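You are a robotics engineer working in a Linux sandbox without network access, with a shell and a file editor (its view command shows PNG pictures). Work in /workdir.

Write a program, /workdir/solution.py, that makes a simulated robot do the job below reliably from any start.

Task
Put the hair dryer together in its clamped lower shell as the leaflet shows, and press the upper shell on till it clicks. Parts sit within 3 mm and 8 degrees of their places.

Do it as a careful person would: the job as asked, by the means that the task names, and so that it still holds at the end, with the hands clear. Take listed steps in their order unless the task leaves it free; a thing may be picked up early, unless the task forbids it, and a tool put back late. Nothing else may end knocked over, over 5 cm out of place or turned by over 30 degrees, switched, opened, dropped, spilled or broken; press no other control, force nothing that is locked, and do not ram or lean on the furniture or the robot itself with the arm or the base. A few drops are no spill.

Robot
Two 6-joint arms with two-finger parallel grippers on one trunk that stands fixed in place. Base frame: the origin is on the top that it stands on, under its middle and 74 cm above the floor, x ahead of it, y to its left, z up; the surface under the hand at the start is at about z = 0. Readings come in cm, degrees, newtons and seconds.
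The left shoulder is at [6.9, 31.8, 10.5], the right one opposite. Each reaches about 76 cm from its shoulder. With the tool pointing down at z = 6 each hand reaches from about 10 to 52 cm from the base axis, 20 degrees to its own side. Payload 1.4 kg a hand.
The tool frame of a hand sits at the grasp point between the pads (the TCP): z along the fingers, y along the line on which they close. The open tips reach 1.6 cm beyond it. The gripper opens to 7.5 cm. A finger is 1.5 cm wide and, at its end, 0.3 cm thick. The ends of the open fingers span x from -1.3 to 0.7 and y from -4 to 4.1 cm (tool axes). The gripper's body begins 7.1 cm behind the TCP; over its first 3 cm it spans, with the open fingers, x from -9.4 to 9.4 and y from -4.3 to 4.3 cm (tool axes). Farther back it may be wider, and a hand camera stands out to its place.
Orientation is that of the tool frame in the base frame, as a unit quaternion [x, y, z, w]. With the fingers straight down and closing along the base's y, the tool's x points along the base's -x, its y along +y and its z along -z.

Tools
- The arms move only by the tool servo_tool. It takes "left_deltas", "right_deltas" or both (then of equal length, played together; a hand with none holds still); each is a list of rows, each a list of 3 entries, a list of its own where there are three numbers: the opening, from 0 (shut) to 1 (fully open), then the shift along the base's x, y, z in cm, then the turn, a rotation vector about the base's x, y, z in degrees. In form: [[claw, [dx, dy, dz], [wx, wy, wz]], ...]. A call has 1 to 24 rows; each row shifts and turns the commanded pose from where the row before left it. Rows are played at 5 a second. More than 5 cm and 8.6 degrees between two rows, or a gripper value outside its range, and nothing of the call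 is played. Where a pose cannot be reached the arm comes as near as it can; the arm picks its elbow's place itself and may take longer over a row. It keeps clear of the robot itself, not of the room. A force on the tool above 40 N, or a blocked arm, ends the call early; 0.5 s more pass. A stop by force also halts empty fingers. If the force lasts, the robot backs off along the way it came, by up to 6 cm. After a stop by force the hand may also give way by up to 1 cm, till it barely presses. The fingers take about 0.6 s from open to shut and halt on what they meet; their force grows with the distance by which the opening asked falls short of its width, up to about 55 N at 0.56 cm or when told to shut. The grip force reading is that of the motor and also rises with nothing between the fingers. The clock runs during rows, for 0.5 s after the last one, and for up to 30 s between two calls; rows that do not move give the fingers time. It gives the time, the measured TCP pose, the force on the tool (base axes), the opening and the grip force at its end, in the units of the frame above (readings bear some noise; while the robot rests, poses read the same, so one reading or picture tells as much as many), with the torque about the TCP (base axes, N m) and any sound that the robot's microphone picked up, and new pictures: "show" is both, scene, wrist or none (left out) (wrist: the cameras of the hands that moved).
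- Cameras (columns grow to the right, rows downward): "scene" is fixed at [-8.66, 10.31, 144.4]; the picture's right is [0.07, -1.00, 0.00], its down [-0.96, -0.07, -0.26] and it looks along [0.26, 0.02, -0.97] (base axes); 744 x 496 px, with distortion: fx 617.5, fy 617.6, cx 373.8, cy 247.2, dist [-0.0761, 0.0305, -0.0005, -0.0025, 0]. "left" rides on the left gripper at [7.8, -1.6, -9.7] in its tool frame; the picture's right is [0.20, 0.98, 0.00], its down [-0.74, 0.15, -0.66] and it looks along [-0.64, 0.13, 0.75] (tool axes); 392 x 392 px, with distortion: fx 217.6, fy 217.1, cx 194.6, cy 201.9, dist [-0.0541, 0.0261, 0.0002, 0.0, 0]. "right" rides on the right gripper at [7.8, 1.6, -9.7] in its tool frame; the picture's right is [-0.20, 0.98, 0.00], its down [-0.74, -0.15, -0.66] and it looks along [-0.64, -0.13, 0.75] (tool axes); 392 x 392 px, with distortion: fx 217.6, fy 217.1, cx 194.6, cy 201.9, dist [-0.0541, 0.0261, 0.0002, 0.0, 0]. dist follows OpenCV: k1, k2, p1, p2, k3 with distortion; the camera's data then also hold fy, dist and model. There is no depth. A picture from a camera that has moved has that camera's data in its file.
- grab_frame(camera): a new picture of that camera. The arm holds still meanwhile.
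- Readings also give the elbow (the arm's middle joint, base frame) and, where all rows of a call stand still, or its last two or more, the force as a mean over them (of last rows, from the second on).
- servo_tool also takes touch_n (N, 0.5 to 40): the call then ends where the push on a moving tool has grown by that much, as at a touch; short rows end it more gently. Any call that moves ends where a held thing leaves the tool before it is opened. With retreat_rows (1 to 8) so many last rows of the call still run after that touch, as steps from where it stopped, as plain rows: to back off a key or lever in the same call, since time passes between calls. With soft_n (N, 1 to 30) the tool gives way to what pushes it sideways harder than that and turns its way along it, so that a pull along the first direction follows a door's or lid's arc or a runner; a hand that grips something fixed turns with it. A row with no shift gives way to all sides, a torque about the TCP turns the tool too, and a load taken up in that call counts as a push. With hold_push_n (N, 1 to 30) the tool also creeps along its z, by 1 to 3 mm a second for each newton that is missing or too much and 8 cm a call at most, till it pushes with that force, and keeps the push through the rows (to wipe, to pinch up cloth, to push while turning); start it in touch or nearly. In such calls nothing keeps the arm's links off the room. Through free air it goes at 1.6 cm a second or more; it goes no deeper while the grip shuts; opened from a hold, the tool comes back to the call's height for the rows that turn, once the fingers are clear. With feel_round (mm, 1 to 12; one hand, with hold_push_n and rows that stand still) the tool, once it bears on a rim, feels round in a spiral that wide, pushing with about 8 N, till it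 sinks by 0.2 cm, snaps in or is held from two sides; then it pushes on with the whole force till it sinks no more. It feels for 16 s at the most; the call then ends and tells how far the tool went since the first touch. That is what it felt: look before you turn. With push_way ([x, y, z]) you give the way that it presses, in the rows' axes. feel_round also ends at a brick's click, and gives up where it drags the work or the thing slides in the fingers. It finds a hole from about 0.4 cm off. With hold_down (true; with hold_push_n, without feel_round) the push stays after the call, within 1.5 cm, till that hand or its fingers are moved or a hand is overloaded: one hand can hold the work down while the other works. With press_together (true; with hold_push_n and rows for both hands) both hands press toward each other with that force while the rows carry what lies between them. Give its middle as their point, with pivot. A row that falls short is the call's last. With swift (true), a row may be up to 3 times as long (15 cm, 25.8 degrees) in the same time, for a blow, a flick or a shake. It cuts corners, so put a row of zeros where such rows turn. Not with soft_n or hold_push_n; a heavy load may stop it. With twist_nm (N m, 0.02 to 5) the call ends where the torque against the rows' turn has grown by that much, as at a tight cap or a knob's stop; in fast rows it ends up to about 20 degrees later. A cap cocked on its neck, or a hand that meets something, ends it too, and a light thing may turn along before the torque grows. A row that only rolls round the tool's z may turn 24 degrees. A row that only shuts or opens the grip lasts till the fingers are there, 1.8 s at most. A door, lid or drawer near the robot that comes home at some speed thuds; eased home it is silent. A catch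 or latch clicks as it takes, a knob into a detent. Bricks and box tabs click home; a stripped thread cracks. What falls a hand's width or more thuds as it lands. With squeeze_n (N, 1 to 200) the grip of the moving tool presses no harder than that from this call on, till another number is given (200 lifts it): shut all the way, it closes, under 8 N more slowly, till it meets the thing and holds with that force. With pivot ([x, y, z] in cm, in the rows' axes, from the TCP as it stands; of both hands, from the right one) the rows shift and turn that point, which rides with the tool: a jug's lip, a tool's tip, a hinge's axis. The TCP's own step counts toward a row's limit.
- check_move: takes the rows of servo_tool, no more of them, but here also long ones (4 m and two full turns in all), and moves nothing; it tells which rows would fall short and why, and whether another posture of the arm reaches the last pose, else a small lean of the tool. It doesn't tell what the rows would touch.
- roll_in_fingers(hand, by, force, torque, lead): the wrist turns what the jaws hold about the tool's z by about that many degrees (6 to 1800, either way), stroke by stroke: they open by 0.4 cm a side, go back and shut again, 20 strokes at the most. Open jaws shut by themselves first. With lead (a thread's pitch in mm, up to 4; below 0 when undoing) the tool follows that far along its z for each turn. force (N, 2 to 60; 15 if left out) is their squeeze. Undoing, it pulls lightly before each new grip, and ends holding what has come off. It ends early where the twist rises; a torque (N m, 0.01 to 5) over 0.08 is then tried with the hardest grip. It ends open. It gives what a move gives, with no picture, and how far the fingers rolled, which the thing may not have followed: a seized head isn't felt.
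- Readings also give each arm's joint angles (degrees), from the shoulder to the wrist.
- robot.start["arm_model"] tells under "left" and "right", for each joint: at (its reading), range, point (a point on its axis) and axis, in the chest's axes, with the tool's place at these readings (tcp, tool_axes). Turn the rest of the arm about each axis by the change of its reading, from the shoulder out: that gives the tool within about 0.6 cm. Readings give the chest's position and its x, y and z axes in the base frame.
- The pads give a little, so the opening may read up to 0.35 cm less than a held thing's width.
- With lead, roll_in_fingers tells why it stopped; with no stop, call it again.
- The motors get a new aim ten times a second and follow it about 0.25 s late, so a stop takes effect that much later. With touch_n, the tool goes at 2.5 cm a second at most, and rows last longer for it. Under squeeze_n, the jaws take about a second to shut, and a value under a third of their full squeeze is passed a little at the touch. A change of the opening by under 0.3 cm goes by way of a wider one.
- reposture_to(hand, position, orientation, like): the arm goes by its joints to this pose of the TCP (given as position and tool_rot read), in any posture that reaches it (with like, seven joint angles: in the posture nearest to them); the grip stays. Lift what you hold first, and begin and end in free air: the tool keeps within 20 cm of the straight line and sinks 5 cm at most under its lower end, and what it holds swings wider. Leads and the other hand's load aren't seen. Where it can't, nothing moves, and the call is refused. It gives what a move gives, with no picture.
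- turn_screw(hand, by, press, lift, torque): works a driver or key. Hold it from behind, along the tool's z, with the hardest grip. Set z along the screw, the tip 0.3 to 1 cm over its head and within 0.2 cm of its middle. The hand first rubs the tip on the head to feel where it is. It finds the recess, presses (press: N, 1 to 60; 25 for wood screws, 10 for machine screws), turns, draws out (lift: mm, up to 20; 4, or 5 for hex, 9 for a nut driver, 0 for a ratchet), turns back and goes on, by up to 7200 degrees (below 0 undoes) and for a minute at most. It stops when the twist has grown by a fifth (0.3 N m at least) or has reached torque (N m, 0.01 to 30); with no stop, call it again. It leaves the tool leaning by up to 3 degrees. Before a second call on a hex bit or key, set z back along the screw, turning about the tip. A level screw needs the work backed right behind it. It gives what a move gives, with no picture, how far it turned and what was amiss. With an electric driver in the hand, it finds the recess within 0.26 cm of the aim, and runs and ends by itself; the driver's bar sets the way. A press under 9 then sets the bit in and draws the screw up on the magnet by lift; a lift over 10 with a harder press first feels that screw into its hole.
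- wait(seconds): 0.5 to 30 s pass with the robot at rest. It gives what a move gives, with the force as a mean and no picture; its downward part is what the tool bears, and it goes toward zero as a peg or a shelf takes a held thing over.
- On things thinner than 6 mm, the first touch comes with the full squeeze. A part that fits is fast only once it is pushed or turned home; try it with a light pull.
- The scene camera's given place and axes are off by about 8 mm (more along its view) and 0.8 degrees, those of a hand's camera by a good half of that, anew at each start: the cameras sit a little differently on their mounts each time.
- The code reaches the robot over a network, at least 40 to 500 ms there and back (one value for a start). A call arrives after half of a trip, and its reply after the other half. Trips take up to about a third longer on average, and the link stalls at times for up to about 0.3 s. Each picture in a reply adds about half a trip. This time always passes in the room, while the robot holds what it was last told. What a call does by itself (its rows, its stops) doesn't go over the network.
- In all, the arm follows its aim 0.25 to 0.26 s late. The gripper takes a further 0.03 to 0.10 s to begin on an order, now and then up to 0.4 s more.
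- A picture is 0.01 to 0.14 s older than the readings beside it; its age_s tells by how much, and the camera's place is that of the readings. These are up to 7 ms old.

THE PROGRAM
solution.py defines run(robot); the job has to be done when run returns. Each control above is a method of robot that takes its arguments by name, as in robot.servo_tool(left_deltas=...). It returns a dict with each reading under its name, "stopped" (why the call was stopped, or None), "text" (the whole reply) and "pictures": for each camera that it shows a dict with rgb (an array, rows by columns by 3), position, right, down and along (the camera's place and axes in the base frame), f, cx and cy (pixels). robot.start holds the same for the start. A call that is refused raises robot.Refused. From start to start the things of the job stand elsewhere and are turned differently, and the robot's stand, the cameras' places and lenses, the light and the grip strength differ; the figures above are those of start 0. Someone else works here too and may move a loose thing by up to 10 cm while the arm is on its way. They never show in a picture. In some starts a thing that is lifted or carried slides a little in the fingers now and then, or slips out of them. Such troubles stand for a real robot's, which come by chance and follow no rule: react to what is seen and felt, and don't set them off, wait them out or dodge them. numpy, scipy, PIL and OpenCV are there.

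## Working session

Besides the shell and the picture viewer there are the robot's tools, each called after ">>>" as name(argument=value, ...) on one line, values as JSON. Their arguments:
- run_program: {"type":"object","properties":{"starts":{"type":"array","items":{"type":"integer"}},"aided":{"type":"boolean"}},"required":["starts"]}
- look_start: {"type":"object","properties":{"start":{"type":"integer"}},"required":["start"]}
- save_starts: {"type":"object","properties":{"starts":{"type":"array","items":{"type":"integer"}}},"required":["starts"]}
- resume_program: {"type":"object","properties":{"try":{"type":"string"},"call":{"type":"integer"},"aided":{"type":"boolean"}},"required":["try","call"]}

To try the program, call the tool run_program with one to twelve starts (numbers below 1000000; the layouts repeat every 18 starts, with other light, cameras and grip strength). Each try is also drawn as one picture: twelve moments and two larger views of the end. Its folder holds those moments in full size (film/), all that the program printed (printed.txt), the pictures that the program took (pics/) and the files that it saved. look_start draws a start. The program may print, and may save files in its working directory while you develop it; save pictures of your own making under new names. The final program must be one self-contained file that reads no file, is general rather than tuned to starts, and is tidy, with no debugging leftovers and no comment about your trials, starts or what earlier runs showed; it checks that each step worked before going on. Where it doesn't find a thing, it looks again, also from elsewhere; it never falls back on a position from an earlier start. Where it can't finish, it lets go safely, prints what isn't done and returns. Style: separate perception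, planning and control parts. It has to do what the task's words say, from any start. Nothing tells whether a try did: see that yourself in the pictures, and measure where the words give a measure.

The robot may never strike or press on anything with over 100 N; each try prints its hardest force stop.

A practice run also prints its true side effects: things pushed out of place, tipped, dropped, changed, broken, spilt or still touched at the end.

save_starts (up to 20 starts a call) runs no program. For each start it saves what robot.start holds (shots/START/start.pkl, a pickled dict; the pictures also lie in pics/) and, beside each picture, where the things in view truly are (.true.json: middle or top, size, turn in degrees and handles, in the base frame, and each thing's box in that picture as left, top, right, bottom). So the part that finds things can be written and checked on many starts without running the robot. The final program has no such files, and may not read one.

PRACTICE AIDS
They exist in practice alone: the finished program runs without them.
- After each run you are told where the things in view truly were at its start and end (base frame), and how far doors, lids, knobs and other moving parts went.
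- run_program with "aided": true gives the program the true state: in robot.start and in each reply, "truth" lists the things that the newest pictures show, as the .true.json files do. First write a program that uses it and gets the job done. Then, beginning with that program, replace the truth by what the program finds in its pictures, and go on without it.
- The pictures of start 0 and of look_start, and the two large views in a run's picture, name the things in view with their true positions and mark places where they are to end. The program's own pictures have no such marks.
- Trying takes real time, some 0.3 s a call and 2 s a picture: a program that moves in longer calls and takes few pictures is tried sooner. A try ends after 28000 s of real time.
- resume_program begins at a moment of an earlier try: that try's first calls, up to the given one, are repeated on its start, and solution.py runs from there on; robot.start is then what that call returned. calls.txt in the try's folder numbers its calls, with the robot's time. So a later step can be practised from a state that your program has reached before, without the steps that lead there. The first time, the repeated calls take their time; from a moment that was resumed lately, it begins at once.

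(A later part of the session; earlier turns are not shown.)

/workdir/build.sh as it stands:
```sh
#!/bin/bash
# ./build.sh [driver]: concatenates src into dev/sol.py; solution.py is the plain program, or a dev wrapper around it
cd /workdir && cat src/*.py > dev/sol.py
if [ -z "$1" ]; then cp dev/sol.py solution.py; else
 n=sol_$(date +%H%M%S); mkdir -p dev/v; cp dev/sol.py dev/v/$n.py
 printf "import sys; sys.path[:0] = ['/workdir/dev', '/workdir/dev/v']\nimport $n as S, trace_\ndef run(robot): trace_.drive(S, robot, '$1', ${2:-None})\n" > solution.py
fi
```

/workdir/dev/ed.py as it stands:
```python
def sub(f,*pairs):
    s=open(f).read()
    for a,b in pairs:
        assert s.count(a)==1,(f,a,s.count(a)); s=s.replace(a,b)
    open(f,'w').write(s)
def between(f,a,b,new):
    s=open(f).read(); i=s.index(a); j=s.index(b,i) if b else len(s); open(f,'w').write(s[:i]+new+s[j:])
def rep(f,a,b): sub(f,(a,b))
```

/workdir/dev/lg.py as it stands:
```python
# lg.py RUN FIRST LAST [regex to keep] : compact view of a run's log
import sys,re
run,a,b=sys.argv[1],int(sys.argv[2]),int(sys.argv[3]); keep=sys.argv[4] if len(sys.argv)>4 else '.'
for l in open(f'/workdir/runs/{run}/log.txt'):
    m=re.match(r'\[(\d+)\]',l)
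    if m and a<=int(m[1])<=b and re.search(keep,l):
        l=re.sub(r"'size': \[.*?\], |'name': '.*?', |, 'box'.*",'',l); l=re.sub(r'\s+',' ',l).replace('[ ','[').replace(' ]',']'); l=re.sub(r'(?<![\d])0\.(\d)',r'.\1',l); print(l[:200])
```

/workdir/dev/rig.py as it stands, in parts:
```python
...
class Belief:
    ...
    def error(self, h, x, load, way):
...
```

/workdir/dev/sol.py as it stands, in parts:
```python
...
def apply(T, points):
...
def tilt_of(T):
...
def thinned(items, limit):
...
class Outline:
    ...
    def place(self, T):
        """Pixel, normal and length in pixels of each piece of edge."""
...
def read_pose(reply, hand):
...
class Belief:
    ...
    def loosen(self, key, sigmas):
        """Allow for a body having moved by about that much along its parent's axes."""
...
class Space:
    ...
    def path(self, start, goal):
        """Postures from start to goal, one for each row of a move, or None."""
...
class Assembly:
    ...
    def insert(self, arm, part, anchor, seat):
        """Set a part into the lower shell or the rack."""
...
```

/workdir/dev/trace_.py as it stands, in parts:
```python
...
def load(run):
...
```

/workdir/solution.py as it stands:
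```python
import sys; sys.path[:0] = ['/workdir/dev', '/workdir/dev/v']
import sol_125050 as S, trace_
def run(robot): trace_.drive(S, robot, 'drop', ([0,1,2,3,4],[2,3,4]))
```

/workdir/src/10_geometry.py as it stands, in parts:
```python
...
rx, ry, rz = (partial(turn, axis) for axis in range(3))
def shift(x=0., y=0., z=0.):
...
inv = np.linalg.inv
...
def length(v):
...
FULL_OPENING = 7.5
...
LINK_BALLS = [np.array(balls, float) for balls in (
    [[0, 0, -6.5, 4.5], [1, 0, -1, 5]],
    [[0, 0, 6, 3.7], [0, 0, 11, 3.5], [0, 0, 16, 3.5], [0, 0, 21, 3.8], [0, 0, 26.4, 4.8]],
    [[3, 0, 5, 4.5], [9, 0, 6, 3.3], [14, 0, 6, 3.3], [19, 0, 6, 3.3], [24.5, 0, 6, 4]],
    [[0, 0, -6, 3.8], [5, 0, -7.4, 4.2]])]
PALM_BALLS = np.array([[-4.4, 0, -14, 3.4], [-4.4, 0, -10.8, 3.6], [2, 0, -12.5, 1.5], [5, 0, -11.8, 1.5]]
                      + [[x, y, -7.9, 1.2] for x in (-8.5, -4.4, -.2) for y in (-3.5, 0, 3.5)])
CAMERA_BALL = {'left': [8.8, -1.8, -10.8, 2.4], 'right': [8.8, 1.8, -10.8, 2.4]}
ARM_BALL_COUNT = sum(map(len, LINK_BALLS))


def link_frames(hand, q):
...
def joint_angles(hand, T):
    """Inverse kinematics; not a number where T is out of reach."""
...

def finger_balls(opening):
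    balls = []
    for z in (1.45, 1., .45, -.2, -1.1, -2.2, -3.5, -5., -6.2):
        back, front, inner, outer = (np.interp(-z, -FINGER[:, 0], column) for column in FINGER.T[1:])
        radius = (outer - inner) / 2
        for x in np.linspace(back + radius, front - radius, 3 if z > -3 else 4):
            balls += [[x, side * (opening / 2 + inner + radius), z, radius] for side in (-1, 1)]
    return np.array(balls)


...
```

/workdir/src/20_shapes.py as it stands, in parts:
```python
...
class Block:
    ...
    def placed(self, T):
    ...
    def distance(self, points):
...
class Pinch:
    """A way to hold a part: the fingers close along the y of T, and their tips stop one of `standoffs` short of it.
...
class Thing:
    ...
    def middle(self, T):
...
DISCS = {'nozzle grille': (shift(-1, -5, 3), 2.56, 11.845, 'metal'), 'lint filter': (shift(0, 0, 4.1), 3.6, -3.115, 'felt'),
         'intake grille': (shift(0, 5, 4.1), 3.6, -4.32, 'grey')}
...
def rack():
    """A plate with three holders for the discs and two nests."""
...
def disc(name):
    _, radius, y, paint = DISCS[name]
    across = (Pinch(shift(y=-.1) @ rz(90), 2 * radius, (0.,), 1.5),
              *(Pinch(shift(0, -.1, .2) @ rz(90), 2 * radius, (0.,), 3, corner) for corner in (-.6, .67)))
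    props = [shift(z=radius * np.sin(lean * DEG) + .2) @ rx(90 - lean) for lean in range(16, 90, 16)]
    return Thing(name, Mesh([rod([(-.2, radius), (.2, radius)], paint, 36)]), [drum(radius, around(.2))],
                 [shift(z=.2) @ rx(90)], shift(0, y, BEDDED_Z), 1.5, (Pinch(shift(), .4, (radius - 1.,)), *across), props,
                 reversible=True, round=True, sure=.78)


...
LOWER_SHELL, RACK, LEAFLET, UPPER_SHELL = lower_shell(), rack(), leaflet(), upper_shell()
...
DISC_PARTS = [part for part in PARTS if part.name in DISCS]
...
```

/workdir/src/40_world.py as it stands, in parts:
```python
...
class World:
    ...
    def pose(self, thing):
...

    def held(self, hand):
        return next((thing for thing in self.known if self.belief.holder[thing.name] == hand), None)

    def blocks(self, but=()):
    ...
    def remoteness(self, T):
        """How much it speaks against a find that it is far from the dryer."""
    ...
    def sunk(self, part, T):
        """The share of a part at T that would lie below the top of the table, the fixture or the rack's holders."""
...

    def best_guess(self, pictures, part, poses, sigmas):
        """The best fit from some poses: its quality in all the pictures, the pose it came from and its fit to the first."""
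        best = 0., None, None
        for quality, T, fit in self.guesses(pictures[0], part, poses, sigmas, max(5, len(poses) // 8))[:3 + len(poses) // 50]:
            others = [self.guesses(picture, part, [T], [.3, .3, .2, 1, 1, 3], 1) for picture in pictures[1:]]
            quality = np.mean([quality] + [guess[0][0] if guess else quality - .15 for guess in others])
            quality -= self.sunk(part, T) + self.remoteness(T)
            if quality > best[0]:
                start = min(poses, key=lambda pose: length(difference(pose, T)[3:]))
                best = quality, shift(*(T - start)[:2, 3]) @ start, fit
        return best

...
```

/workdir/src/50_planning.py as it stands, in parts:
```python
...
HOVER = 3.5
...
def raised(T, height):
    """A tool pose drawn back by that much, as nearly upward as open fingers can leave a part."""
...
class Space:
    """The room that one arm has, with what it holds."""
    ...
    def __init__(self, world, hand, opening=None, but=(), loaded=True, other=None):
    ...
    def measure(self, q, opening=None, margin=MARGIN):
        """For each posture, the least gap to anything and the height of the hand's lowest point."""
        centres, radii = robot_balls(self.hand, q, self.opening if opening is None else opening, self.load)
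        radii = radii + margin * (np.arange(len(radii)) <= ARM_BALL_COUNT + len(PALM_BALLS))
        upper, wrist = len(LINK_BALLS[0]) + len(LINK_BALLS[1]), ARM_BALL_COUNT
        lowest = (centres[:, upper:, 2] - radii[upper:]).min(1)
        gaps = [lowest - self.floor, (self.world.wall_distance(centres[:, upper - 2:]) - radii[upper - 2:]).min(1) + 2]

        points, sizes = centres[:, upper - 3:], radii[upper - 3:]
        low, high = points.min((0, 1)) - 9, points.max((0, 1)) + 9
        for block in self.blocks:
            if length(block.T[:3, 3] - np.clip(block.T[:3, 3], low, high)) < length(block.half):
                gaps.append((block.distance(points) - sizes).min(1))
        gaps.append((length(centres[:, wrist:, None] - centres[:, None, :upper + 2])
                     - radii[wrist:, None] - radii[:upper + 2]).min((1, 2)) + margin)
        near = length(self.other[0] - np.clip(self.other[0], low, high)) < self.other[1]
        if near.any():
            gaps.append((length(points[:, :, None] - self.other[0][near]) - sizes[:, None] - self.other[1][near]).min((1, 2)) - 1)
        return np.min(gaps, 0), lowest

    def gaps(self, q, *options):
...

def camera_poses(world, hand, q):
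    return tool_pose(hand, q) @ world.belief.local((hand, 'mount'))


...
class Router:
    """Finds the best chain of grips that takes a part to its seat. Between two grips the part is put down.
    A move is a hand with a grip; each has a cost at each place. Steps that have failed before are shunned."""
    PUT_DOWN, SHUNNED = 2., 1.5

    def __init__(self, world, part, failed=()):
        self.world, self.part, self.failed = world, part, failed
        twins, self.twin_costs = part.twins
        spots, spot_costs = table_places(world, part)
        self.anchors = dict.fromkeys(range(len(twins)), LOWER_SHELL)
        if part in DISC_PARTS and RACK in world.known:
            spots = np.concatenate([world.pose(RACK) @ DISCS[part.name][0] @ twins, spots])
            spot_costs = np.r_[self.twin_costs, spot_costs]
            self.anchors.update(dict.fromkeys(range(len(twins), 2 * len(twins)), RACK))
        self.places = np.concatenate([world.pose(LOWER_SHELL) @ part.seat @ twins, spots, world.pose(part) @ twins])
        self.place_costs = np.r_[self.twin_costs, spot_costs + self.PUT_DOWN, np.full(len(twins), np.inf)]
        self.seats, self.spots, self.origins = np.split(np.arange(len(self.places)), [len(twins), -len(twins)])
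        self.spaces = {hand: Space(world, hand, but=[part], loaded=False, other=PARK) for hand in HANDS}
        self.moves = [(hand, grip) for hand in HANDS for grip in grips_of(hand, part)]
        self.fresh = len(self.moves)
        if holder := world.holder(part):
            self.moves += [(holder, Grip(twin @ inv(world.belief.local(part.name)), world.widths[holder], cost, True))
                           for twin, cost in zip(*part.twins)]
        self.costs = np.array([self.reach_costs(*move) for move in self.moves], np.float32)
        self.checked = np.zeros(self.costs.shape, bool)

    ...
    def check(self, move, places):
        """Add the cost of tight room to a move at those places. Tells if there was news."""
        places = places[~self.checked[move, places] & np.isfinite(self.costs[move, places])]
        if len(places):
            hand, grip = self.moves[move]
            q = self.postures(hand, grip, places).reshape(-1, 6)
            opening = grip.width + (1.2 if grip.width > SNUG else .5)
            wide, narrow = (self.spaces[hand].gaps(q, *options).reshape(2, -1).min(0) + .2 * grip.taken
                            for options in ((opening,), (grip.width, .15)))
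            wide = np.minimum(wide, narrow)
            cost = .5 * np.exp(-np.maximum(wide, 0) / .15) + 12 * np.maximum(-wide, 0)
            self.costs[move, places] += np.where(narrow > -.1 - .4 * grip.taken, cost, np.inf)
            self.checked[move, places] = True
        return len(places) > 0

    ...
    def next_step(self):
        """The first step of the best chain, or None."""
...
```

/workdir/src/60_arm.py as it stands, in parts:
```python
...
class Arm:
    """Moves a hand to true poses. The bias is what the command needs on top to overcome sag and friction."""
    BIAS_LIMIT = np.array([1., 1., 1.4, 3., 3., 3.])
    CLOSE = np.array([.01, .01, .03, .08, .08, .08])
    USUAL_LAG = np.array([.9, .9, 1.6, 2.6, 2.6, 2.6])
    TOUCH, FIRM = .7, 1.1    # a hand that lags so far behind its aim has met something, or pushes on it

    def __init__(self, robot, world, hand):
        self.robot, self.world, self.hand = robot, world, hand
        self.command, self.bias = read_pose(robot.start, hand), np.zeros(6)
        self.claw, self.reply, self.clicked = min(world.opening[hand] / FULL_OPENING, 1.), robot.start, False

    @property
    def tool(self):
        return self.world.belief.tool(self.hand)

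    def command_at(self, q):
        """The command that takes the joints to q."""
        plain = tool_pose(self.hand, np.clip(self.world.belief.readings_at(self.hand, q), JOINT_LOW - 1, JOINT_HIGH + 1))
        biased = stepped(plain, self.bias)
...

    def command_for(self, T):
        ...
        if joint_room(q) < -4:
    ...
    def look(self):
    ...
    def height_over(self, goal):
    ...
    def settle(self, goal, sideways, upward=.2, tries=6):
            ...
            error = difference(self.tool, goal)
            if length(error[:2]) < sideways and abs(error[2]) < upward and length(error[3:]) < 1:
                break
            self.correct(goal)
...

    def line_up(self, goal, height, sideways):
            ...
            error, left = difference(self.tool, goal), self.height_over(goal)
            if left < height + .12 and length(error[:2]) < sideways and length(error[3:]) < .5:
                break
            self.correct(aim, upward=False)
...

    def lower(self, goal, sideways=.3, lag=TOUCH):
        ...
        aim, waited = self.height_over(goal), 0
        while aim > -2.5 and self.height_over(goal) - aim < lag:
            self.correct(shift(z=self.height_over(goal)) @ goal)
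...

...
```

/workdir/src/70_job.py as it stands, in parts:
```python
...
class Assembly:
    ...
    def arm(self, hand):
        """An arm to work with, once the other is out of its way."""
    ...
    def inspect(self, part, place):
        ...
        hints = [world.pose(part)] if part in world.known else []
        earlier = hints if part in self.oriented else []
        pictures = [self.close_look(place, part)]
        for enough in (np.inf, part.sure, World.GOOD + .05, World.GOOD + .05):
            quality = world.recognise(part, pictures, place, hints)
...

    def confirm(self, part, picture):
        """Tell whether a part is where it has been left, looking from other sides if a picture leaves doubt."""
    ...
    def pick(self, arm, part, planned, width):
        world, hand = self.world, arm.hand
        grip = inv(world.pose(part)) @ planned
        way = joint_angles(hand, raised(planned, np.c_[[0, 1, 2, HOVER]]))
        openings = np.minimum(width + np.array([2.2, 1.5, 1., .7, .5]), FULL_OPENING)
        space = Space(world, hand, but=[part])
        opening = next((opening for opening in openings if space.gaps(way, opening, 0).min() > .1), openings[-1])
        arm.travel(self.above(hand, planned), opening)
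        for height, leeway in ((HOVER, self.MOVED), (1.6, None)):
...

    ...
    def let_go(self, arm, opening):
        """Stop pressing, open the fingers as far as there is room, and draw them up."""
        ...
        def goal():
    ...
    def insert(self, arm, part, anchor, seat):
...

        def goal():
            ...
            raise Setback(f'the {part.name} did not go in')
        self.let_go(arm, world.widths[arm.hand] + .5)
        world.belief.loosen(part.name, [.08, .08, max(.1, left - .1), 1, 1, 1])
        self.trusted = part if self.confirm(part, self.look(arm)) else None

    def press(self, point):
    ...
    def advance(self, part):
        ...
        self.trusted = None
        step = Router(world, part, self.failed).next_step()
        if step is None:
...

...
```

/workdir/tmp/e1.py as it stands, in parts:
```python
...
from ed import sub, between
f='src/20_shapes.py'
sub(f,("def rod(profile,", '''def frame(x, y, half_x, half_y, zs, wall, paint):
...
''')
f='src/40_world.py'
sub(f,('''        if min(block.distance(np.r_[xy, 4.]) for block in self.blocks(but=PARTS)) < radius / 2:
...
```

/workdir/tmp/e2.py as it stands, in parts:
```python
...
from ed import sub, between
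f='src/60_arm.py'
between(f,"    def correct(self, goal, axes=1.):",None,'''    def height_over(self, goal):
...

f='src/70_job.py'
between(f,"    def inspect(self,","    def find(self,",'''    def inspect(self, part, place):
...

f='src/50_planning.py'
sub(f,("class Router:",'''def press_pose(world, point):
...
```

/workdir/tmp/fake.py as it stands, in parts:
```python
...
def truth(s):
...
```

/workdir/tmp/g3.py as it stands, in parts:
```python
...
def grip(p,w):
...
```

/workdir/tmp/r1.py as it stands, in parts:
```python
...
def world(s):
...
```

```bash
cd /workdir && cat > tmp/w2.py <<'EOF'
import sys; sys.path.insert(0,'dev')
from replay import *
for run,ns in (('022_start47',(271,291,303,321,322,349,356)),('022_start50',(184,209,250,252,253,290,292,313)),('022_start46',(306,344,371))):
    C=trace_.load(run)
    for n in ns:
        while 'left_position' not in C[n][2]: n-=1
        r=C[n][2]; T=S.read_pose(r,'left'); o=r['left_opening']/2
        pts={'tipB':(-.67,1.6,0),'tipF':(.6,1.6,0),'heel':(-9.5,-6.18,2.4),'mid':(-5.14,-3.42,1.6),'cam':(8.8,-10.8,-o+1.8)}
        h={k:min(S.apply(T,[x,s*(o+e),z])[2] for s in (-1,1))-(2.4 if k=='cam' else 0) for k,(x,z,e) in pts.items()}
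        print(run[4:],n,'lean %.0f'%(180-S.tilt_of(T)),'x.z %.2f'%T[2,0],{k:round(v-min(h['tipB'],h['tipF']),1) for k,v in h.items()},T[:3,3],r['left_force'],np.round(r['left_joint angles']))
EOF
python tmp/w2.py; python dev/lg.py 022_start50 219 253 | cut -c1-120 | grep -v "lower shell\|track.*rack"
```

```text
start47 271 lean 41 x.z 0.63 {'tipB': np.float64(0.0), 'tipF': np.float64(0.8), 'heel': np.float64(-0.1), 'mid': np.float64(0.7), 'cam': np.float64(13.3)} [ 15.49 -10.08   3.32] [3.4, -3.9, 5.8] [ 57.  31.   0. 103.  40.  50.  85.]
start47 291 lean 41 x.z 0.64 {'tipB': np.float64(0.0), 'tipF': np.float64(0.8), 'heel': np.float64(-0.1), 'mid': np.float64(0.7), 'cam': np.float64(13.3)} [ 15.39 -10.07   3.22] [2.2, -2.1, 11.0] [ 57.  31.   0. 103.  40.  49.  85.]
start47 303 lean 40 x.z 0.65 {'tipB': np.float64(0.0), 'tipF': np.float64(0.8), 'heel': np.float64(0.1), 'mid': np.float64(0.8), 'cam': np.float64(13.3)} [ 15.86 -10.49   2.86] [-0.6, 1.8, 4.9] [56. 36.  0. 96. 48. 50. 84.]
start47 320 lean 39 x.z 0.63 {'tipB': np.float64(0.0), 'tipF': np.float64(0.8), 'heel': np.float64(0.4), 'mid': np.float64(1.0), 'cam': np.float64(13.3)} [ 15.47 -10.43   3.33] [0.8, -2.4, 0.0] [58. 45.  0. 78. 68. 52. 67.]
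start47 322 lean 39 x.z 0.63 {'tipB': np.float64(0.0), 'tipF': np.float64(0.8), 'heel': np.float64(0.2), 'mid': np.float64(0.9), 'cam': np.float64(13.3)} [ 15.35 -10.15   2.74] [-0.1, -0.2, -0.3] [58. 44.  0. 81. 65. 52. 66.]
start47 349 lean 42 x.z 0.65 {'tipB': np.float64(0.0), 'tipF': np.float64(0.8), 'heel': np.float64(-0.3), 'mid': np.float64(0.6), 'cam': np.float64(13.3)} [14.87 -9.83  3.27] [0.4, -0.9, 6.4] [ 58.  23.   0. 117.  24.  51. 103.]
start47 356 lean 42 x.z 0.66 {'tipB': np.float64(0.0), 'tipF': np.float64(0.8), 'heel': np.float64(-0.2), 'mid': np.float64(0.7), 'cam': np.float64(13.3)} [ 15.92 -10.83   3.19] [-1.6, 2.5, 7.4] [ 57.  28.   0. 110.  31.  50. 102.]
start50 184 lean 42 x.z -0.66 {'tipB': np.float64(0.8), 'tipF': np.float64(0.0), 'heel': np.float64(12.4), 'mid': np.float64(7.5), 'cam': np.float64(1.5)} [30.51 36.29  1.93] [-0.3, -0.4, 0.6] [-32.  -2.   0. 135.  45.  48. -91.]
start50 209 lean 43 x.z -0.68 {'tipB': np.float64(0.9), 'tipF': np.float64(0.0), 'heel': np.float64(12.4), 'mid': np.float64(7.5), 'cam': np.float64(1.2)} [31.9  35.85  2.05] [-7.9, 4.0, 15.4] [-29.  -8.   0. 141.  30.  50. -70.]
start50 250 lean 41 x.z -0.65 {'tipB': np.float64(0.8), 'tipF': np.float64(0.0), 'heel': np.float64(12.2), 'mid': np.float64(7.4), 'cam': np.float64(1.7)} [33.86 35.86  1.82] [-22.1, 2.8, 30.3] [-20. -14.   0. 148.  10.  67. -37.]
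start50 252 lean 41 x.z -0.65 {'tipB': np.float64(0.8), 'tipF': np.float64(0.0), 'heel': np.float64(12.2), 'mid': np.float64(7.4), 'cam': np.float64(1.7)} [33.86 35.86  1.8 ] [-22.1, 5.0, 31.8] [-20. -14.   0. 148.  10.  67. -37.]
start50 253 lean 41 x.z -0.66 {'tipB': np.float64(0.8), 'tipF': np.float64(0.0), 'heel': np.float64(12.3), 'mid': np.float64(7.4), 'cam': np.float64(1.6)} [33.54 35.53  2.13] [-3.4, -0.6, 3.9] [-20. -15.   0. 148.  12.  66. -37.]
start50 290 lean 42 x.z -0.66 {'tipB': np.float64(0.8), 'tipF': np.float64(0.0), 'heel': np.float64(12.2), 'mid': np.float64(7.4), 'cam': np.float64(1.5)} [33.95 35.73  1.88] [-15.1, 3.1, 22.7] [-17. -16.   0. 151.   6.  74. -27.]
start50 292 lean 42 x.z -0.67 {'tipB': np.float64(0.9), 'tipF': np.float64(0.0), 'heel': np.float64(12.4), 'mid': np.float64(7.5), 'cam': np.float64(1.2)} [33.86 34.97  2.04] [-2.6, -0.1, 1.6] [-17. -17.   0. 151.   7.  72. -26.]
start50 313 lean 44 x.z -0.68 {'tipB': np.float64(0.9), 'tipF': np.float64(0.0), 'heel': np.float64(12.2), 'mid': np.float64(7.4), 'cam': np.float64(1.1)} [33.88 35.97  2.13] [-8.5, 1.6, 14.1] [-21. -16.   0. 150.   8.  67. -36.]
start46 306 lean 45 x.z -0.71 {'tipB': np.float64(0.9), 'tipF': np.float64(0.0), 'heel': np.float64(12.5), 'mid': np.float64(7.5), 'cam': np.float64(0.6)} [31.51 41.36  2.07] [-4.8, -0.5, 7.1] [-36. -16.   0. 151.   8.  62. -28.]
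start46 344 lean 45 x.z -0.71 {'tipB': np.float64(0.9), 'tipF': np.float64(0.0), 'heel': np.float64(12.4), 'mid': np.float64(7.4), 'cam': np.float64(0.6)} [31.14 40.96  2.13] [-2.1, 1.3, 4.9] [-40.  -9.   0. 143.  24.  49. -65.]
start46 371 lean 45 x.z -0.71 {'tipB': np.float64(0.9), 'tipF': np.float64(0.0), 'heel': np.float64(12.5), 'mid': np.float64(7.5), 'cam': np.float64(0.6)} [31.02 41.14  1.8 ] [-1.6, 1.4, 5.2] [-42.  -4.   0. 138.  32.  46. -75.]
[219] track 217 nozzle grille q.98 c.85 e.76 n74 d[.12 -.17 .19 -.95 -.87 -1.55] at [34.53 35.59 .46] y-155 err [.33 -.2
[219] recognise nozzle grille [217, 219] q.92 at [34.53 35.59 .46] y-155 err [.33 -.21 -.04] y25 (t83) 0s 
[219] ROUTE nozzle grille left lean47 w5.1 to [32. 39.] > left lean0 w.4 to [41. 31.] 15.0 (2s) 
[219] PICK left nozzle grille t None 
[222] settle [.18 -.12 .36 .34 -.21 .01] F [-.7 -1. 1.6] o 5.6 
[223] settle [-0. -.12 .12 .34 -.06 .13] F [-.8 -1. 1.5] o 5.6 
[224] track 224 nozzle grille q.90 c.81 e.68 n80 d[.65 -.32 -.11 2.26 1.27 8.78] at [35.18 35.27 .36] y-146 err [.98 -.5
[225] settle [.01 .2 .2 -.26 -.36 -.15] F [.7 1.1 1.6] o 5.6 
[226] settle [.01 -.15 -.01 -.05 .02 -.18] F [0. 1.2 1.4] o 5.6 
[227] settle [.01 -.12 -0. -.08 .03 -.16] F [.2 .7 .9] o 5.6 
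[228] track 228 nozzle grille q.81 c.74 e.59 n97 d[-.03 .04 .01 .07 .19 1.39] at [35.14 35.3 .38] y-145 err [.94 -.5 -.1
[229] line_up [.05 -.03 1.53 .11 -.15 -.19] F [-1.8 -.1 -.4] o 5.6 
[230] line_up [.06 .02 1.3 .01 0. .09] F [-.9 -.2 1.7] o 5.6 
[231] line_up [-.01 .01 1.04 -.05 .12 -.03] F [1.2 -.1 1.6] o 5.6 
[232] line_up [-.03 -.04 .92 -.04 .01 -.06] F [-1.1 .8 3.1] o 5.6 
[233] line_up [-.03 -.03 .91 -.08 .02 .01] F [-2.3 .2 6.4] o 5.6 
[234] line_up [-.03 -.03 .89 -.06 .12 .04] F [-4.8 2. 9.1] o 5.6 
[235] line_up [-.02 -.08 .87 -.28 -.03 -.09] F [-6.4 1.9 11.9] o 5.6 
[236] line_up [-.02 -.1 .85 -.42 -.01 -.06] F [-7. .8 12.2] o 5.6 
[237] line_up [-.03 -.09 .82 -.88 -.28 -.04] F [-9. 2.1 15.] o 5.6 
[238] line_up [-.04 -.07 .81 -.9 -.39 -.04] F [-8.8 3.1 16.7] o 5.6 
[239] line_up [-.02 -.03 .78 -.71 -.48 .02] F [-12.1 4.1 19.9] o 5.61 
[240] line_up [-.04 -.04 .73 -.79 -.32 -0.] F [-12.4 3.8 19.3] o 5.61 
[241] line_up [-.07 0. .71 -.45 -.29 .12] F [-14.2 3.3 20.7] o 5.61 
[242] lower [-.07 .03 .79 .34 .03 .28] F [-13.8 3.6 19.] o 5.61 
[243] lower [-.08 .03 .74 .27 .19 .25] F [-14.3 3.3 18.2] o 5.61 
[244] lower [-.11 -.03 .58 .13 .58 .2] F [-16. 1.3 21.] o 5.61 
[245] lower [-.1 -.04 .58 -.02 .51 .21] F [-12.8 2.2 21.8] o 5.59 
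[246] lower [-.11 -.04 .57 -.02 .51 .2] F [-15.2 2.2 20.7] o 5.59 
[247] lower [-.1 -.04 .56 -.01 .51 .2] F [-16.3 2.8 25.] o 5.6 
[248] lower [-.1 -.07 .54 -.18 .29 .17] F [-16.6 5. 26.7] o 5.6 
[249] lower [-.09 -.06 .54 -.18 .29 .16] F [-18.1 4.2 26.9] o 5.6 
[250] lower [-.09 -.07 .5 -.68 .18 .04] F [-22.1 2.8 30.3] o 5.6 
[251] lower [-.1 -.07 .47 -.81 -.06 .22] F [-21.3 5.7 31.1] o 5.6 
[252] lower [-.09 -.06 .48 -.81 -.06 .23] F [-22.1 5. 31.8] o 5.6 
[253] lower [-.42 -.39 .8 -2.06 .38 .11] F [-3.4 -.6 3.9] o 5.6 
[253] SETBACK stopped in row 1 (left hand): the force on the tool passed its limit at 46 N (the readings are from after 
[253] RECOVER t 442.3 
```

```bash
cd /workdir && cp -r src tmp/src_022 && python - <<'EOF'
import sys; sys.path.insert(0,'dev')
from ed import sub
sub('src/10_geometry.py',
("""def finger_balls(opening):
    balls = []""","""def finger_balls(opening):
    \"\"\"Balls that fill the fingers, with an allowance at their heels.\"\"\"
    balls = []"""),
("""            balls += [[x, side * (opening / 2 + inner + radius), z, radius] for side in (-1, 1)]""",
"""            balls += [[x, side * (opening / 2 + inner + radius), z, radius + .7 * (x < -7)] for side in (-1, 1)]"""))
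sub('src/20_shapes.py',
("Pinch(shift(0, -.1, .2) @ rz(90), 2 * radius, (0.,), 3, corner)","Pinch(shift(y=-.1) @ rz(90), 2 * radius, (0.,), 3, corner)"))
sub('src/60_arm.py',
("""    TOUCH, FIRM = .7, 1.1    # a hand that lags so far behind its aim has met something, or pushes on it
""","""    TOUCH, FIRM = .7, 1.1    # a hand that lags so far behind its aim has met something, or pushes on it
    STRAIN = 18.             # so has one that feels this force
"""),
("""    def command_at(self, q):""","""    @property
    def strained(self):
        return length(self.reply[f'{self.hand}_force']) > self.STRAIN

    def command_at(self, q):"""),
("""            if length(error[:2]) < sideways and abs(error[2]) < upward and length(error[3:]) < 1:
""","""            if length(error[:2]) < sideways and abs(error[2]) < upward and length(error[3:]) < 1 or self.strained:
"""),
("""            if left < height + .12 and length(error[:2]) < sideways and length(error[3:]) < .5:
""","""            if left < height + .12 and length(error[:2]) < sideways and length(error[3:]) < .5 or self.strained:
"""),
("""        while aim > -2.5 and self.height_over(goal) - aim < lag:""","""        while aim > -2.5 and self.height_over(goal) - aim < lag and not self.strained:"""))
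sub('src/50_planning.py',
("""def camera_poses(world, hand, q):""","""def free_opening(world, hand, part, T, width, gap):
    \"\"\"How far the fingers may be open round a part at a grip and above it, keeping that gap to other things.\"\"\"
    way, space = joint_angles(hand, raised(T, np.c_[[0, 1, 2, HOVER]])), Space(world, hand, but=[part], loaded=False)
    openings = np.minimum(width + np.array([2.2, 1.5, 1., .7, .5]), FULL_OPENING)
    return next((opening for opening in openings if space.gaps(way, opening, 0).min() > gap), openings[-1])


def camera_poses(world, hand, q):"""))
sub('src/70_job.py',
("""        grip = inv(world.pose(part)) @ planned
        way = joint_angles(hand, raised(planned, np.c_[[0, 1, 2, HOVER]]))
        openings = np.minimum(width + np.array([2.2, 1.5, 1., .7, .5]), FULL_OPENING)
        space = Space(world, hand, but=[part])
        opening = next((opening for opening in openings if space.gaps(way, opening, 0).min() > .1), openings[-1])
""","""        grip, opening = inv(world.pose(part)) @ planned, free_opening(world, hand, part, planned, width, .1)
"""),
("""        self.let_go(arm, world.widths[arm.hand] + .5)
        world.belief.loosen(part.name, [.08, .08, max(.1, left - .1), 1, 1, 1])
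        self.trusted = part if self.confirm(part, self.look(arm)) else None
""","""        self.let_go(arm, free_opening(world, arm.hand, part, goal(), world.widths[arm.hand], .3))
        world.belief.loosen(part.name, [.08, .08, .1, 1, 1, 1])
        self.trusted = part if left < .3 and self.confirm(part, self.look(arm)) else None
"""),
("""        earlier = hints if part in self.oriented else []
""","""        earlier = hints if part in self.oriented else []
        hints = hints + [T for T in world.homes(part) if length(part.middle(T) - place) < 4]
"""))
sub('src/40_world.py',
("""    def held(self, hand):""","""    def homes(self, part):
        \"\"\"Where a part belongs in the dryer and, if it is a disc, in the rack.\"\"\"
        racked = [self.pose(RACK) @ DISCS[part.name][0]] if part in DISC_PARTS and RACK in self.known else []
        return [self.pose(LOWER_SHELL) @ part.seat] + racked

    def held(self, hand):"""),
("""    def best_guess(self, pictures, part, poses, sigmas):""","""    def borrowed(self, part, T):
        \"\"\"How much it speaks against a disc at T that it may be the face of another.\"\"\"
        rim = apply(T, thinned(part.mesh.points, 60))
        others = [other for other in DISC_PARTS if part in DISC_PARTS and other in self.known and other is not part]
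        return sum(.3 * np.mean(other.blocks[0].placed(self.pose(other)).distance(rim) < .6) for other in others)

    def best_guess(self, pictures, part, poses, sigmas):"""),
("quality -= self.sunk(part, T) + self.remoteness(T)","quality -= self.sunk(part, T) + self.borrowed(part, T) + self.remoteness(T)"))
sub('src/50_planning.py',
("""            spots = np.concatenate([world.pose(RACK) @ DISCS[part.name][0] @ twins, spots])""","""            spots = np.concatenate([world.homes(part)[1] @ twins, spots])"""))
EOF
./build.sh && cat tmp/r1.py && (OMP_NUM_THREADS=1 python tmp/r1.py 0 1 2 3 4 5 6 7 8 > tmp/o1.txt 2>&1 & OMP_NUM_THREADS=1 python tmp/r1.py 9 10 11 12 13 14 15 16 17 > tmp/o2.txt 2>&1; wait); cut -c1-260 tmp/o1.txt tmp/o2.txt
```

```text
# router on all layouts, from the truth
import sys,time,pickle; sys.path.insert(0,'dev'); sys.path.insert(0,'tmp')
from replay import *
from fake import truth
def world(s):
    st=pickle.load(open(f'shots/{s}/start.pkl','rb')); d=truth(s); w=S.World(st); w.survey.append(w.picture('scene',st['pictures']['scene']))
    t=d['nozzle grille']; R=S.rz(t['yaw']+90); F=S.shift(*t['centre'][:2])@R@S.shift(9.3,-19.6); w.put(S.LOWER_SHELL,F,[.1]*6)
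    w.put(S.RACK,S.shift(*d['lint filter']['centre'][:2])@R,[.1]*6)
    t=d.get('leaflet'); w.put(S.LEAFLET,S.shift(*t['centre'][:2])@S.rz(t['yaw']+90)@S.shift(-9.65) if t else F@S.shift(11,-2),[.1]*6)
    for p in S.PARTS:
        t=d.get(NAMES.get(p.name,p.name))
        if t: R=S.rz(t['yaw']+90); w.put(p,S.shift(*(t['centre']-p.middle(R)))@R,[.1]*6)
    if s%18==16: w.put(S.PARTS[9],S.shift(15.1,-34.3,1.2)@S.rz(174),[.1]*6)
    w.map_room(); c=np.array([(-35,-48),(73,-48),(73,100),(-35,100)]) if s%18!=9 else np.array([(-50,-40),(105,-40),(105,47),(-50,47)]); w.walls=S.ConvexHull(c).equations
    return w
if __name__=='__main__':
  for s in map(int,sys.argv[1:]):
    w=world(s); out=[]; t0=time.time()
    for p in S.PARTS:
        if p not in w.known: out.append('?'); continue
        r=S.Router(w,p); step=r.next_step(); cost,steps=r.chain()
        out.append(p.name[:4]+':'+('NONE' if step is None else '>'.join(r.moves[m][0][0].upper()+'%.0f'%(180-S.tilt_of(r.places[t]@r.moves[m][1].T))+('' if r.moves[m][1].width==p.pinches[0].width else 'w%.1f'%r.moves[m][1].width) for m,o,t in steps)+'(%.1f)'%cost))
        w.put(p,w.pose(S.LOWER_SHELL)@p.seat,[.1]*6)
    print(s,' '.join(out),'%.0fs'%(time.time()-t0),flush=True)
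0 heat:L0>L10(2.3) fan :L7(1.6) nozz:L10(0.5) lint:L10(0.3) inta:L10(0.3) cool:R0>L0(2.3) heat:L0(0.1) spee:L0(0.1) capa:L10(0.4) cord:R0>L0(2.2) uppe:R30>L0(3.3) 14s
1 heat:L20>L10(2.7) fan :L10(0.2) nozz:L10(0.5) lint:L10(0.3) inta:L10(0.3) cool:L10(0.1) heat:L0(0.1) spee:L10(0.1) capa:L0(0.1) cord:R0>L0(2.2) uppe:R20>L0(2.8) 13s
2 heat:L0>L0(2.2) fan :L10(0.2) nozz:L0(0.5) lint:L10(0.3) inta:L10(0.3) cool:L0(0.1) heat:L10(0.1) spee:R30(1.5) capa:R10(0.8) cord:L10(0.2) uppe:R0>L0(3.4) 13s
3 heat:L10>L10(3.8) fan :L10(0.2) nozz:L10(0.5) lint:L10(0.5) inta:L10(0.6) cool:L10(0.2) heat:R20(1.0) spee:R30(3.5) capa:R20(0.7) cord:NONE uppe:R20(0.8) 15s
4 heat:L10(1.5) fan :L0>L10(2.3) nozz:L10(0.5) lint:L10(0.3) inta:L10(0.3) cool:L10(1.0) heat:L0(0.1) spee:R30w0.7(2.5) capa:L0(0.2) cord:R0>L0(2.1) uppe:R0>L0(2.5) 13s
5 heat:L10(0.1) fan :L10>L10(3.3) nozz:L10(0.5) lint:L10(0.3) inta:L10(0.3) cool:L0(0.1) heat:R0>L0(2.2) spee:L10(0.1) capa:L0(0.1) cord:R10>L0(2.3) uppe:R0>L0(2.4) 13s
6 heat:L10(0.1) fan :L20w7.2>L10(14.5) nozz:L10(0.5) lint:L10(0.3) inta:L10(0.3) cool:R0>L10(2.2) heat:L0w0.7(0.3) spee:R0>L0(2.2) capa:L0(0.1) cord:R20w4.6>L0(5.6) uppe:R10>L0(3.0) 16s
7 heat:L0(0.1) fan :L10(0.1) nozz:L0(0.5) lint:L10(0.3) ? cool:L0(0.1) heat:R20w0.7(0.7) spee:L10(0.1) capa:R30(1.4) cord:L0(0.1) uppe:R30(1.4) 12s
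8 heat:L30w5.2>L10(8.9) fan :L10(0.5) nozz:L10(0.5) lint:L10(0.3) inta:L10(0.3) cool:L0(0.1) heat:L20(0.5) ? capa:R0>L0(2.3) cord:L20(0.6) uppe:R0>L0(3.2) 11s
9 heat:L0(0.6) fan :L10(0.7) nozz:L0(0.5) lint:L20(0.7) inta:L20(0.8) cool:R30(1.4) heat:R20(0.6) spee:L47>R20(5.1) capa:L43>R10(4.2) cord:L20w4.6(5.4) uppe:L65w0.8>L20(25.6) 16s
10 heat:L0>L0(2.2) fan :L10(0.3) nozz:L0(0.5) lint:L10(0.3) inta:L10(0.3) cool:L0(0.1) heat:L0(0.1) spee:L10(0.1) capa:R0>L0(2.4) cord:L20(0.6) uppe:R20>L0(3.7) 13s
11 heat:L0(0.1) fan :L10(0.4) nozz:L0(0.5) lint:L10(0.3) inta:L10(0.3) cool:L0(0.1) heat:L10(0.1) spee:L20(0.5) capa:R0>L0(2.2) cord:L0(0.1) uppe:R10>L0(2.8) 13s
12 heat:L10(0.7) fan :L10(0.2) nozz:L10(0.5) lint:L10(0.3) inta:L10(0.3) cool:L0(0.1) heat:L10(0.1) spee:L10(0.2) capa:L0(0.1) cord:L10(0.2) uppe:R10>L0(2.7) 12s
13 heat:L0(0.2) fan :L10(0.1) nozz:L10(0.5) lint:L10(0.3) inta:L10(0.4) cool:R20(0.6) heat:L0(0.1) spee:R0w0.7>L0(2.5) capa:R0(0.4) cord:R10>L0(2.7) uppe:R20(0.7) 14s
14 heat:L10(0.1) fan :L10(0.8) nozz:L10(0.5) lint:L10(0.3) inta:L10(0.3) cool:L0(0.2) heat:R0>L0(2.2) spee:L20w0.7(0.8) capa:L0(0.1) cord:R0>L0(2.2) uppe:R20>L0(2.7) 13s
15 heat:L10>L10(2.5) fan :L10(0.9) nozz:L10(0.5) lint:L10(0.3) inta:L10(0.3) cool:L10(0.1) heat:L40(2.2) ? capa:L20w1.1(1.7) cord:L0(0.1) uppe:R10>L0(2.7) 11s
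16 heat:L0(0.1) fan :L10(0.1) nozz:L0(0.5) lint:L10(0.3) ? cool:R20(1.1) heat:L0(0.1) ? capa:L0(0.2) cord:R40>L0(7.9) uppe:R30(1.4) 12s
17 heat:L10(0.3) fan :L10(0.1) nozz:L10(0.5) lint:L10(0.3) inta:L10(0.3) ? heat:L0(0.1) spee:L0(0.1) ? cord:L30(1.3) uppe:R30>L0(3.9) 11s
```

```bash
cd /workdir && cat tmp/src_022/*.py > dev/sol.py && (OMP_NUM_THREADS=1 python tmp/r1.py 3 6 8 > tmp/o1.txt 2>&1 & OMP_NUM_THREADS=1 python tmp/r1.py 9 16 > tmp/o2.txt 2>&1; wait); cut -c1-260 tmp/o1.txt tmp/o2.txt; ./build.sh; grep -h "ROUTE cord" runs/0*_start3/log.txt runs/0*_start21/log.txt | cut -c1-150; python - <<'EOF'
import sys; sys.path[:0]=['/workdir/dev','/workdir/tmp']
from fake import truth
for k,t in truth(3).items(): print(k,t['centre'],t['yaw'],t.get('tilt'))
EOF
```

```text
3 heat:L10>L10(3.8) fan :L10(0.2) nozz:L10(0.5) lint:L10(0.5) inta:L10(0.6) cool:L10(0.2) heat:R20(0.9) spee:R30w0.7(1.8) capa:R20(0.7) cord:R30w4.6>R10(6.4) uppe:R20(0.8) 13s
6 heat:L10(0.1) fan :L20w7.2>L10(14.5) nozz:L10(0.5) lint:L10(0.3) inta:L10(0.3) cool:R0>L10(2.2) heat:L0w0.7(0.3) spee:R0>L0(2.2) capa:L0(0.1) cord:R20w4.6>L0(5.6) uppe:R10>L0(3.0) 14s
8 heat:L30w5.2>L10(8.9) fan :L10(0.5) nozz:L10(0.5) lint:L10(0.3) inta:L10(0.3) cool:L0(0.1) heat:L20(0.5) ? capa:R0>L0(2.3) cord:L20(0.6) uppe:R0>L0(3.2) 11s
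9 heat:L0(0.6) fan :L10(0.7) nozz:L0(0.5) lint:L20(0.7) inta:L20(0.8) cool:R30(1.4) heat:R20(0.6) spee:L47>R20(5.1) capa:L43>R10(4.2) cord:L20w4.6(5.4) uppe:L65w0.8>L20(25.6) 14s
16 heat:L0(0.1) fan :L10(0.1) nozz:L0(0.5) lint:L10(0.3) ? cool:R20(1.1) heat:L0(0.1) ? capa:L0(0.2) cord:R43>L0(5.4) uppe:R30(1.4) 11s
[750] ROUTE cord sleeve right lean10 w2.2 to [25.  9.] 1.1 (0s)
[769] ROUTE cord sleeve right lean10 w2.2 to [25.  9.] 0.6 (0s)
nozzle grille [31.5, 29.0, 3.0] -90.0 0
lint filter [32.5, 34.0, 4.1] -90.0 0
intake grille [32.5, 39.0, 4.1] -90.0 0
heater coil [58.8, 39.3, 2.6] -152.0 0
fan motor [35.1, 48.3, 3.6] -72.0 0
cool-air button [40.9, 1.4, 1.6] 32.0 0
heat switch [15.3, -42.5, 1.6] 168.0 0
speed switch [55.0, -13.9, 1.6] 51.0 0
capacitor [44.6, -6.9, 1.1] -20.0 0
cord sleeve [41.4, -44.9, 1.2] -86.0 0
upper dryer shell [40.1, -25.5, 2.2] -90.0 0
leaflet [60.4, 10.7, 13.3] -91.0 0grep: runs/0*_start3/log.txt: No such file or directory
```

```bash
cd /workdir && python - <<'EOF'
import sys; sys.path.insert(0,'dev')
from ed import sub
sub('src/10_geometry.py',
("""    \"\"\"Balls that fill the fingers, with an allowance at their heels.\"\"\"
    balls = []
    for z in (1.45, 1., .45, -.2, -1.1, -2.2, -3.5, -5., -6.2):""","""    balls = []
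    for z in (-6.2, -5., -3.5, -2.2, -1.1, -.2, .45, 1., 1.45):"""),
("radius + .7 * (x < -7)]","radius]"),
("""ARM_BALL_COUNT = sum(map(len, LINK_BALLS))
""","""ARM_BALL_COUNT = sum(map(len, LINK_BALLS))
BLUNT_BALL_COUNT = ARM_BALL_COUNT + len(PALM_BALLS) + 9    # with the camera and the fingers' roots
"""))
sub('src/50_planning.py',
("(np.arange(len(radii)) <= ARM_BALL_COUNT + len(PALM_BALLS))","(np.arange(len(radii)) < BLUNT_BALL_COUNT)"))
EOF
sed -n 186,208p src/10_geometry.py; ./build.sh; (OMP_NUM_THREADS=1 python tmp/r1.py 3 6 8 0 1 2 > tmp/o1.txt 2>&1 & OMP_NUM_THREADS=1 python tmp/r1.py 9 16 15 4 17 > tmp/o2.txt 2>&1; wait); cut -c1-260 tmp/o1.txt tmp/o2.txt
```

```text
def finger_balls(opening):
    balls = []
    for z in (-6.2, -5., -3.5, -2.2, -1.1, -.2, .45, 1., 1.45):
        back, front, inner, outer = (np.interp(-z, -FINGER[:, 0], column) for column in FINGER.T[1:])
        radius = (outer - inner) / 2
        for x in np.linspace(back + radius, front - radius, 3 if z > -3 else 4):
            balls += [[x, side * (opening / 2 + inner + radius), z, radius] for side in (-1, 1)]
    return np.array(balls)


def robot_balls(hand, q, opening, load=()):
    """Centres and radii of the balls that cover an arm, its hand and a load given in the tool's frame."""
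    frames = link_frames(hand, q)
    tool = np.vstack([PALM_BALLS, CAMERA_BALL[hand], finger_balls(opening), *load])
    sets = list(zip(frames, LINK_BALLS)) + [(frames[-1], tool)]
    return (np.concatenate([apply(T, balls[:, :3]) for T, balls in sets], -2),
            np.concatenate([balls[:, 3] for _, balls in sets]))


3 heat:L10>L10(3.8) fan :L10(0.2) nozz:L10(0.5) lint:L10(0.5) inta:L10(0.6) cool:L10(0.2) heat:R20(1.0) spee:R30w0.7(2.8) capa:R20(0.7) cord:R30w4.6>R10(11.9) uppe:R20(0.8) 18s
6 heat:L10(0.1) fan :L20w7.2>L10(14.5) nozz:L10(0.5) lint:L10(0.3) inta:L10(0.3) cool:R0>L10(2.2) heat:L0w0.7(0.3) spee:R0>L0(2.2) capa:L0(0.1) cord:R30w4.6>L0(5.9) uppe:R10>L0(3.0) 17s
8 heat:L30w5.2>L10(8.9) fan :L10(0.5) nozz:L10(0.5) lint:L10(0.3) inta:L10(0.3) cool:L0(0.1) heat:L20(0.5) ? capa:R0>L0(2.3) cord:L20(0.6) uppe:R0>L0(3.2) 12s
0 heat:L0>L10(2.3) fan :L7(1.6) nozz:L10(0.5) lint:L10(0.3) inta:L10(0.3) cool:R0>L0(2.3) heat:L0(0.1) spee:L0(0.1) capa:L10(0.4) cord:R0>L0(2.2) uppe:R30>L0(3.3) 14s
1 heat:L20>L10(2.7) fan :L10(0.2) nozz:L10(0.5) lint:L10(0.3) inta:L10(0.3) cool:L10(0.1) heat:L0(0.1) spee:L10(0.1) capa:L0(0.2) cord:R0>L0(2.2) uppe:R20>L0(2.8) 13s
2 heat:L0>L0(2.2) fan :L10(0.2) nozz:L0(0.5) lint:L10(0.3) inta:L10(0.3) cool:L0(0.1) heat:L10(0.1) spee:R30(1.5) capa:R10(0.8) cord:L10(0.2) uppe:R0>L0(3.4) 13s
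9 heat:L0(0.6) fan :L10(0.7) nozz:L0(0.5) lint:L20(0.7) inta:L20(0.8) cool:R30(1.4) heat:R20(0.6) spee:L47>R20(5.1) capa:L43>R10(4.2) cord:L20w4.6(5.4) uppe:L65w0.8>L20(25.6) 17s
16 heat:L0(0.1) fan :L10(0.1) nozz:L0(0.5) lint:L10(0.3) ? cool:R20(1.1) heat:L0(0.1) ? capa:L0(0.2) cord:R40>L0(7.9) uppe:R30(1.4) 13s
15 heat:L10>L10(2.5) fan :L10(0.9) nozz:L10(0.5) lint:L10(0.3) inta:L10(0.3) cool:L10(0.1) heat:L40(2.2) ? capa:L20w1.1(1.7) cord:L0(0.1) uppe:R10>L0(2.7) 12s
4 heat:L10(1.5) fan :L0>L10(2.3) nozz:L10(0.5) lint:L10(0.3) inta:L10(0.3) cool:L10(1.0) heat:L0(0.1) spee:R30w0.7(2.5) capa:L0(0.2) cord:R0>L0(2.1) uppe:R0>L0(2.5) 13s
17 heat:L10(0.3) fan :L10(0.1) nozz:L10(0.5) lint:L10(0.3) inta:L10(0.3) ? heat:L0(0.1) spee:L0(0.1) ? cord:L30(1.3) uppe:R30>L0(3.9) 10s
```

```bash
cd /workdir && python - <<'EOF'
import sys; sys.path.insert(0,'dev')
from ed import sub
sub('src/50_planning.py',
("""    A move is a hand with a grip; each has a cost at each place. Steps that have failed before are shunned.\"\"\"""",
"""    A move is a hand with a grip; each has a cost at each place. Steps that have failed before are shunned.
    A hand may come nearer to things than its model allows by `slack`.\"\"\""""),
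("""    def __init__(self, world, part, failed=()):
        self.world, self.part, self.failed = world, part, failed""","""    def __init__(self, world, part, failed=(), slack=.1):
        self.world, self.part, self.failed, self.slack = world, part, failed, slack"""),
("np.where(narrow > -.1 - .4 * grip.taken, cost, np.inf)","np.where(narrow > -self.slack - .4 * grip.taken, cost, np.inf)"))
sub('src/70_job.py',
("step = Router(world, part, self.failed).next_step()","step = Router(world, part, self.failed).next_step() or Router(world, part, self.failed, .5).next_step()"))
EOF
./build.sh drop "([0,1,5,6,7,8,9,10],[0,1,5,6,7,8,9,10])"
```

```text
(no output)
```

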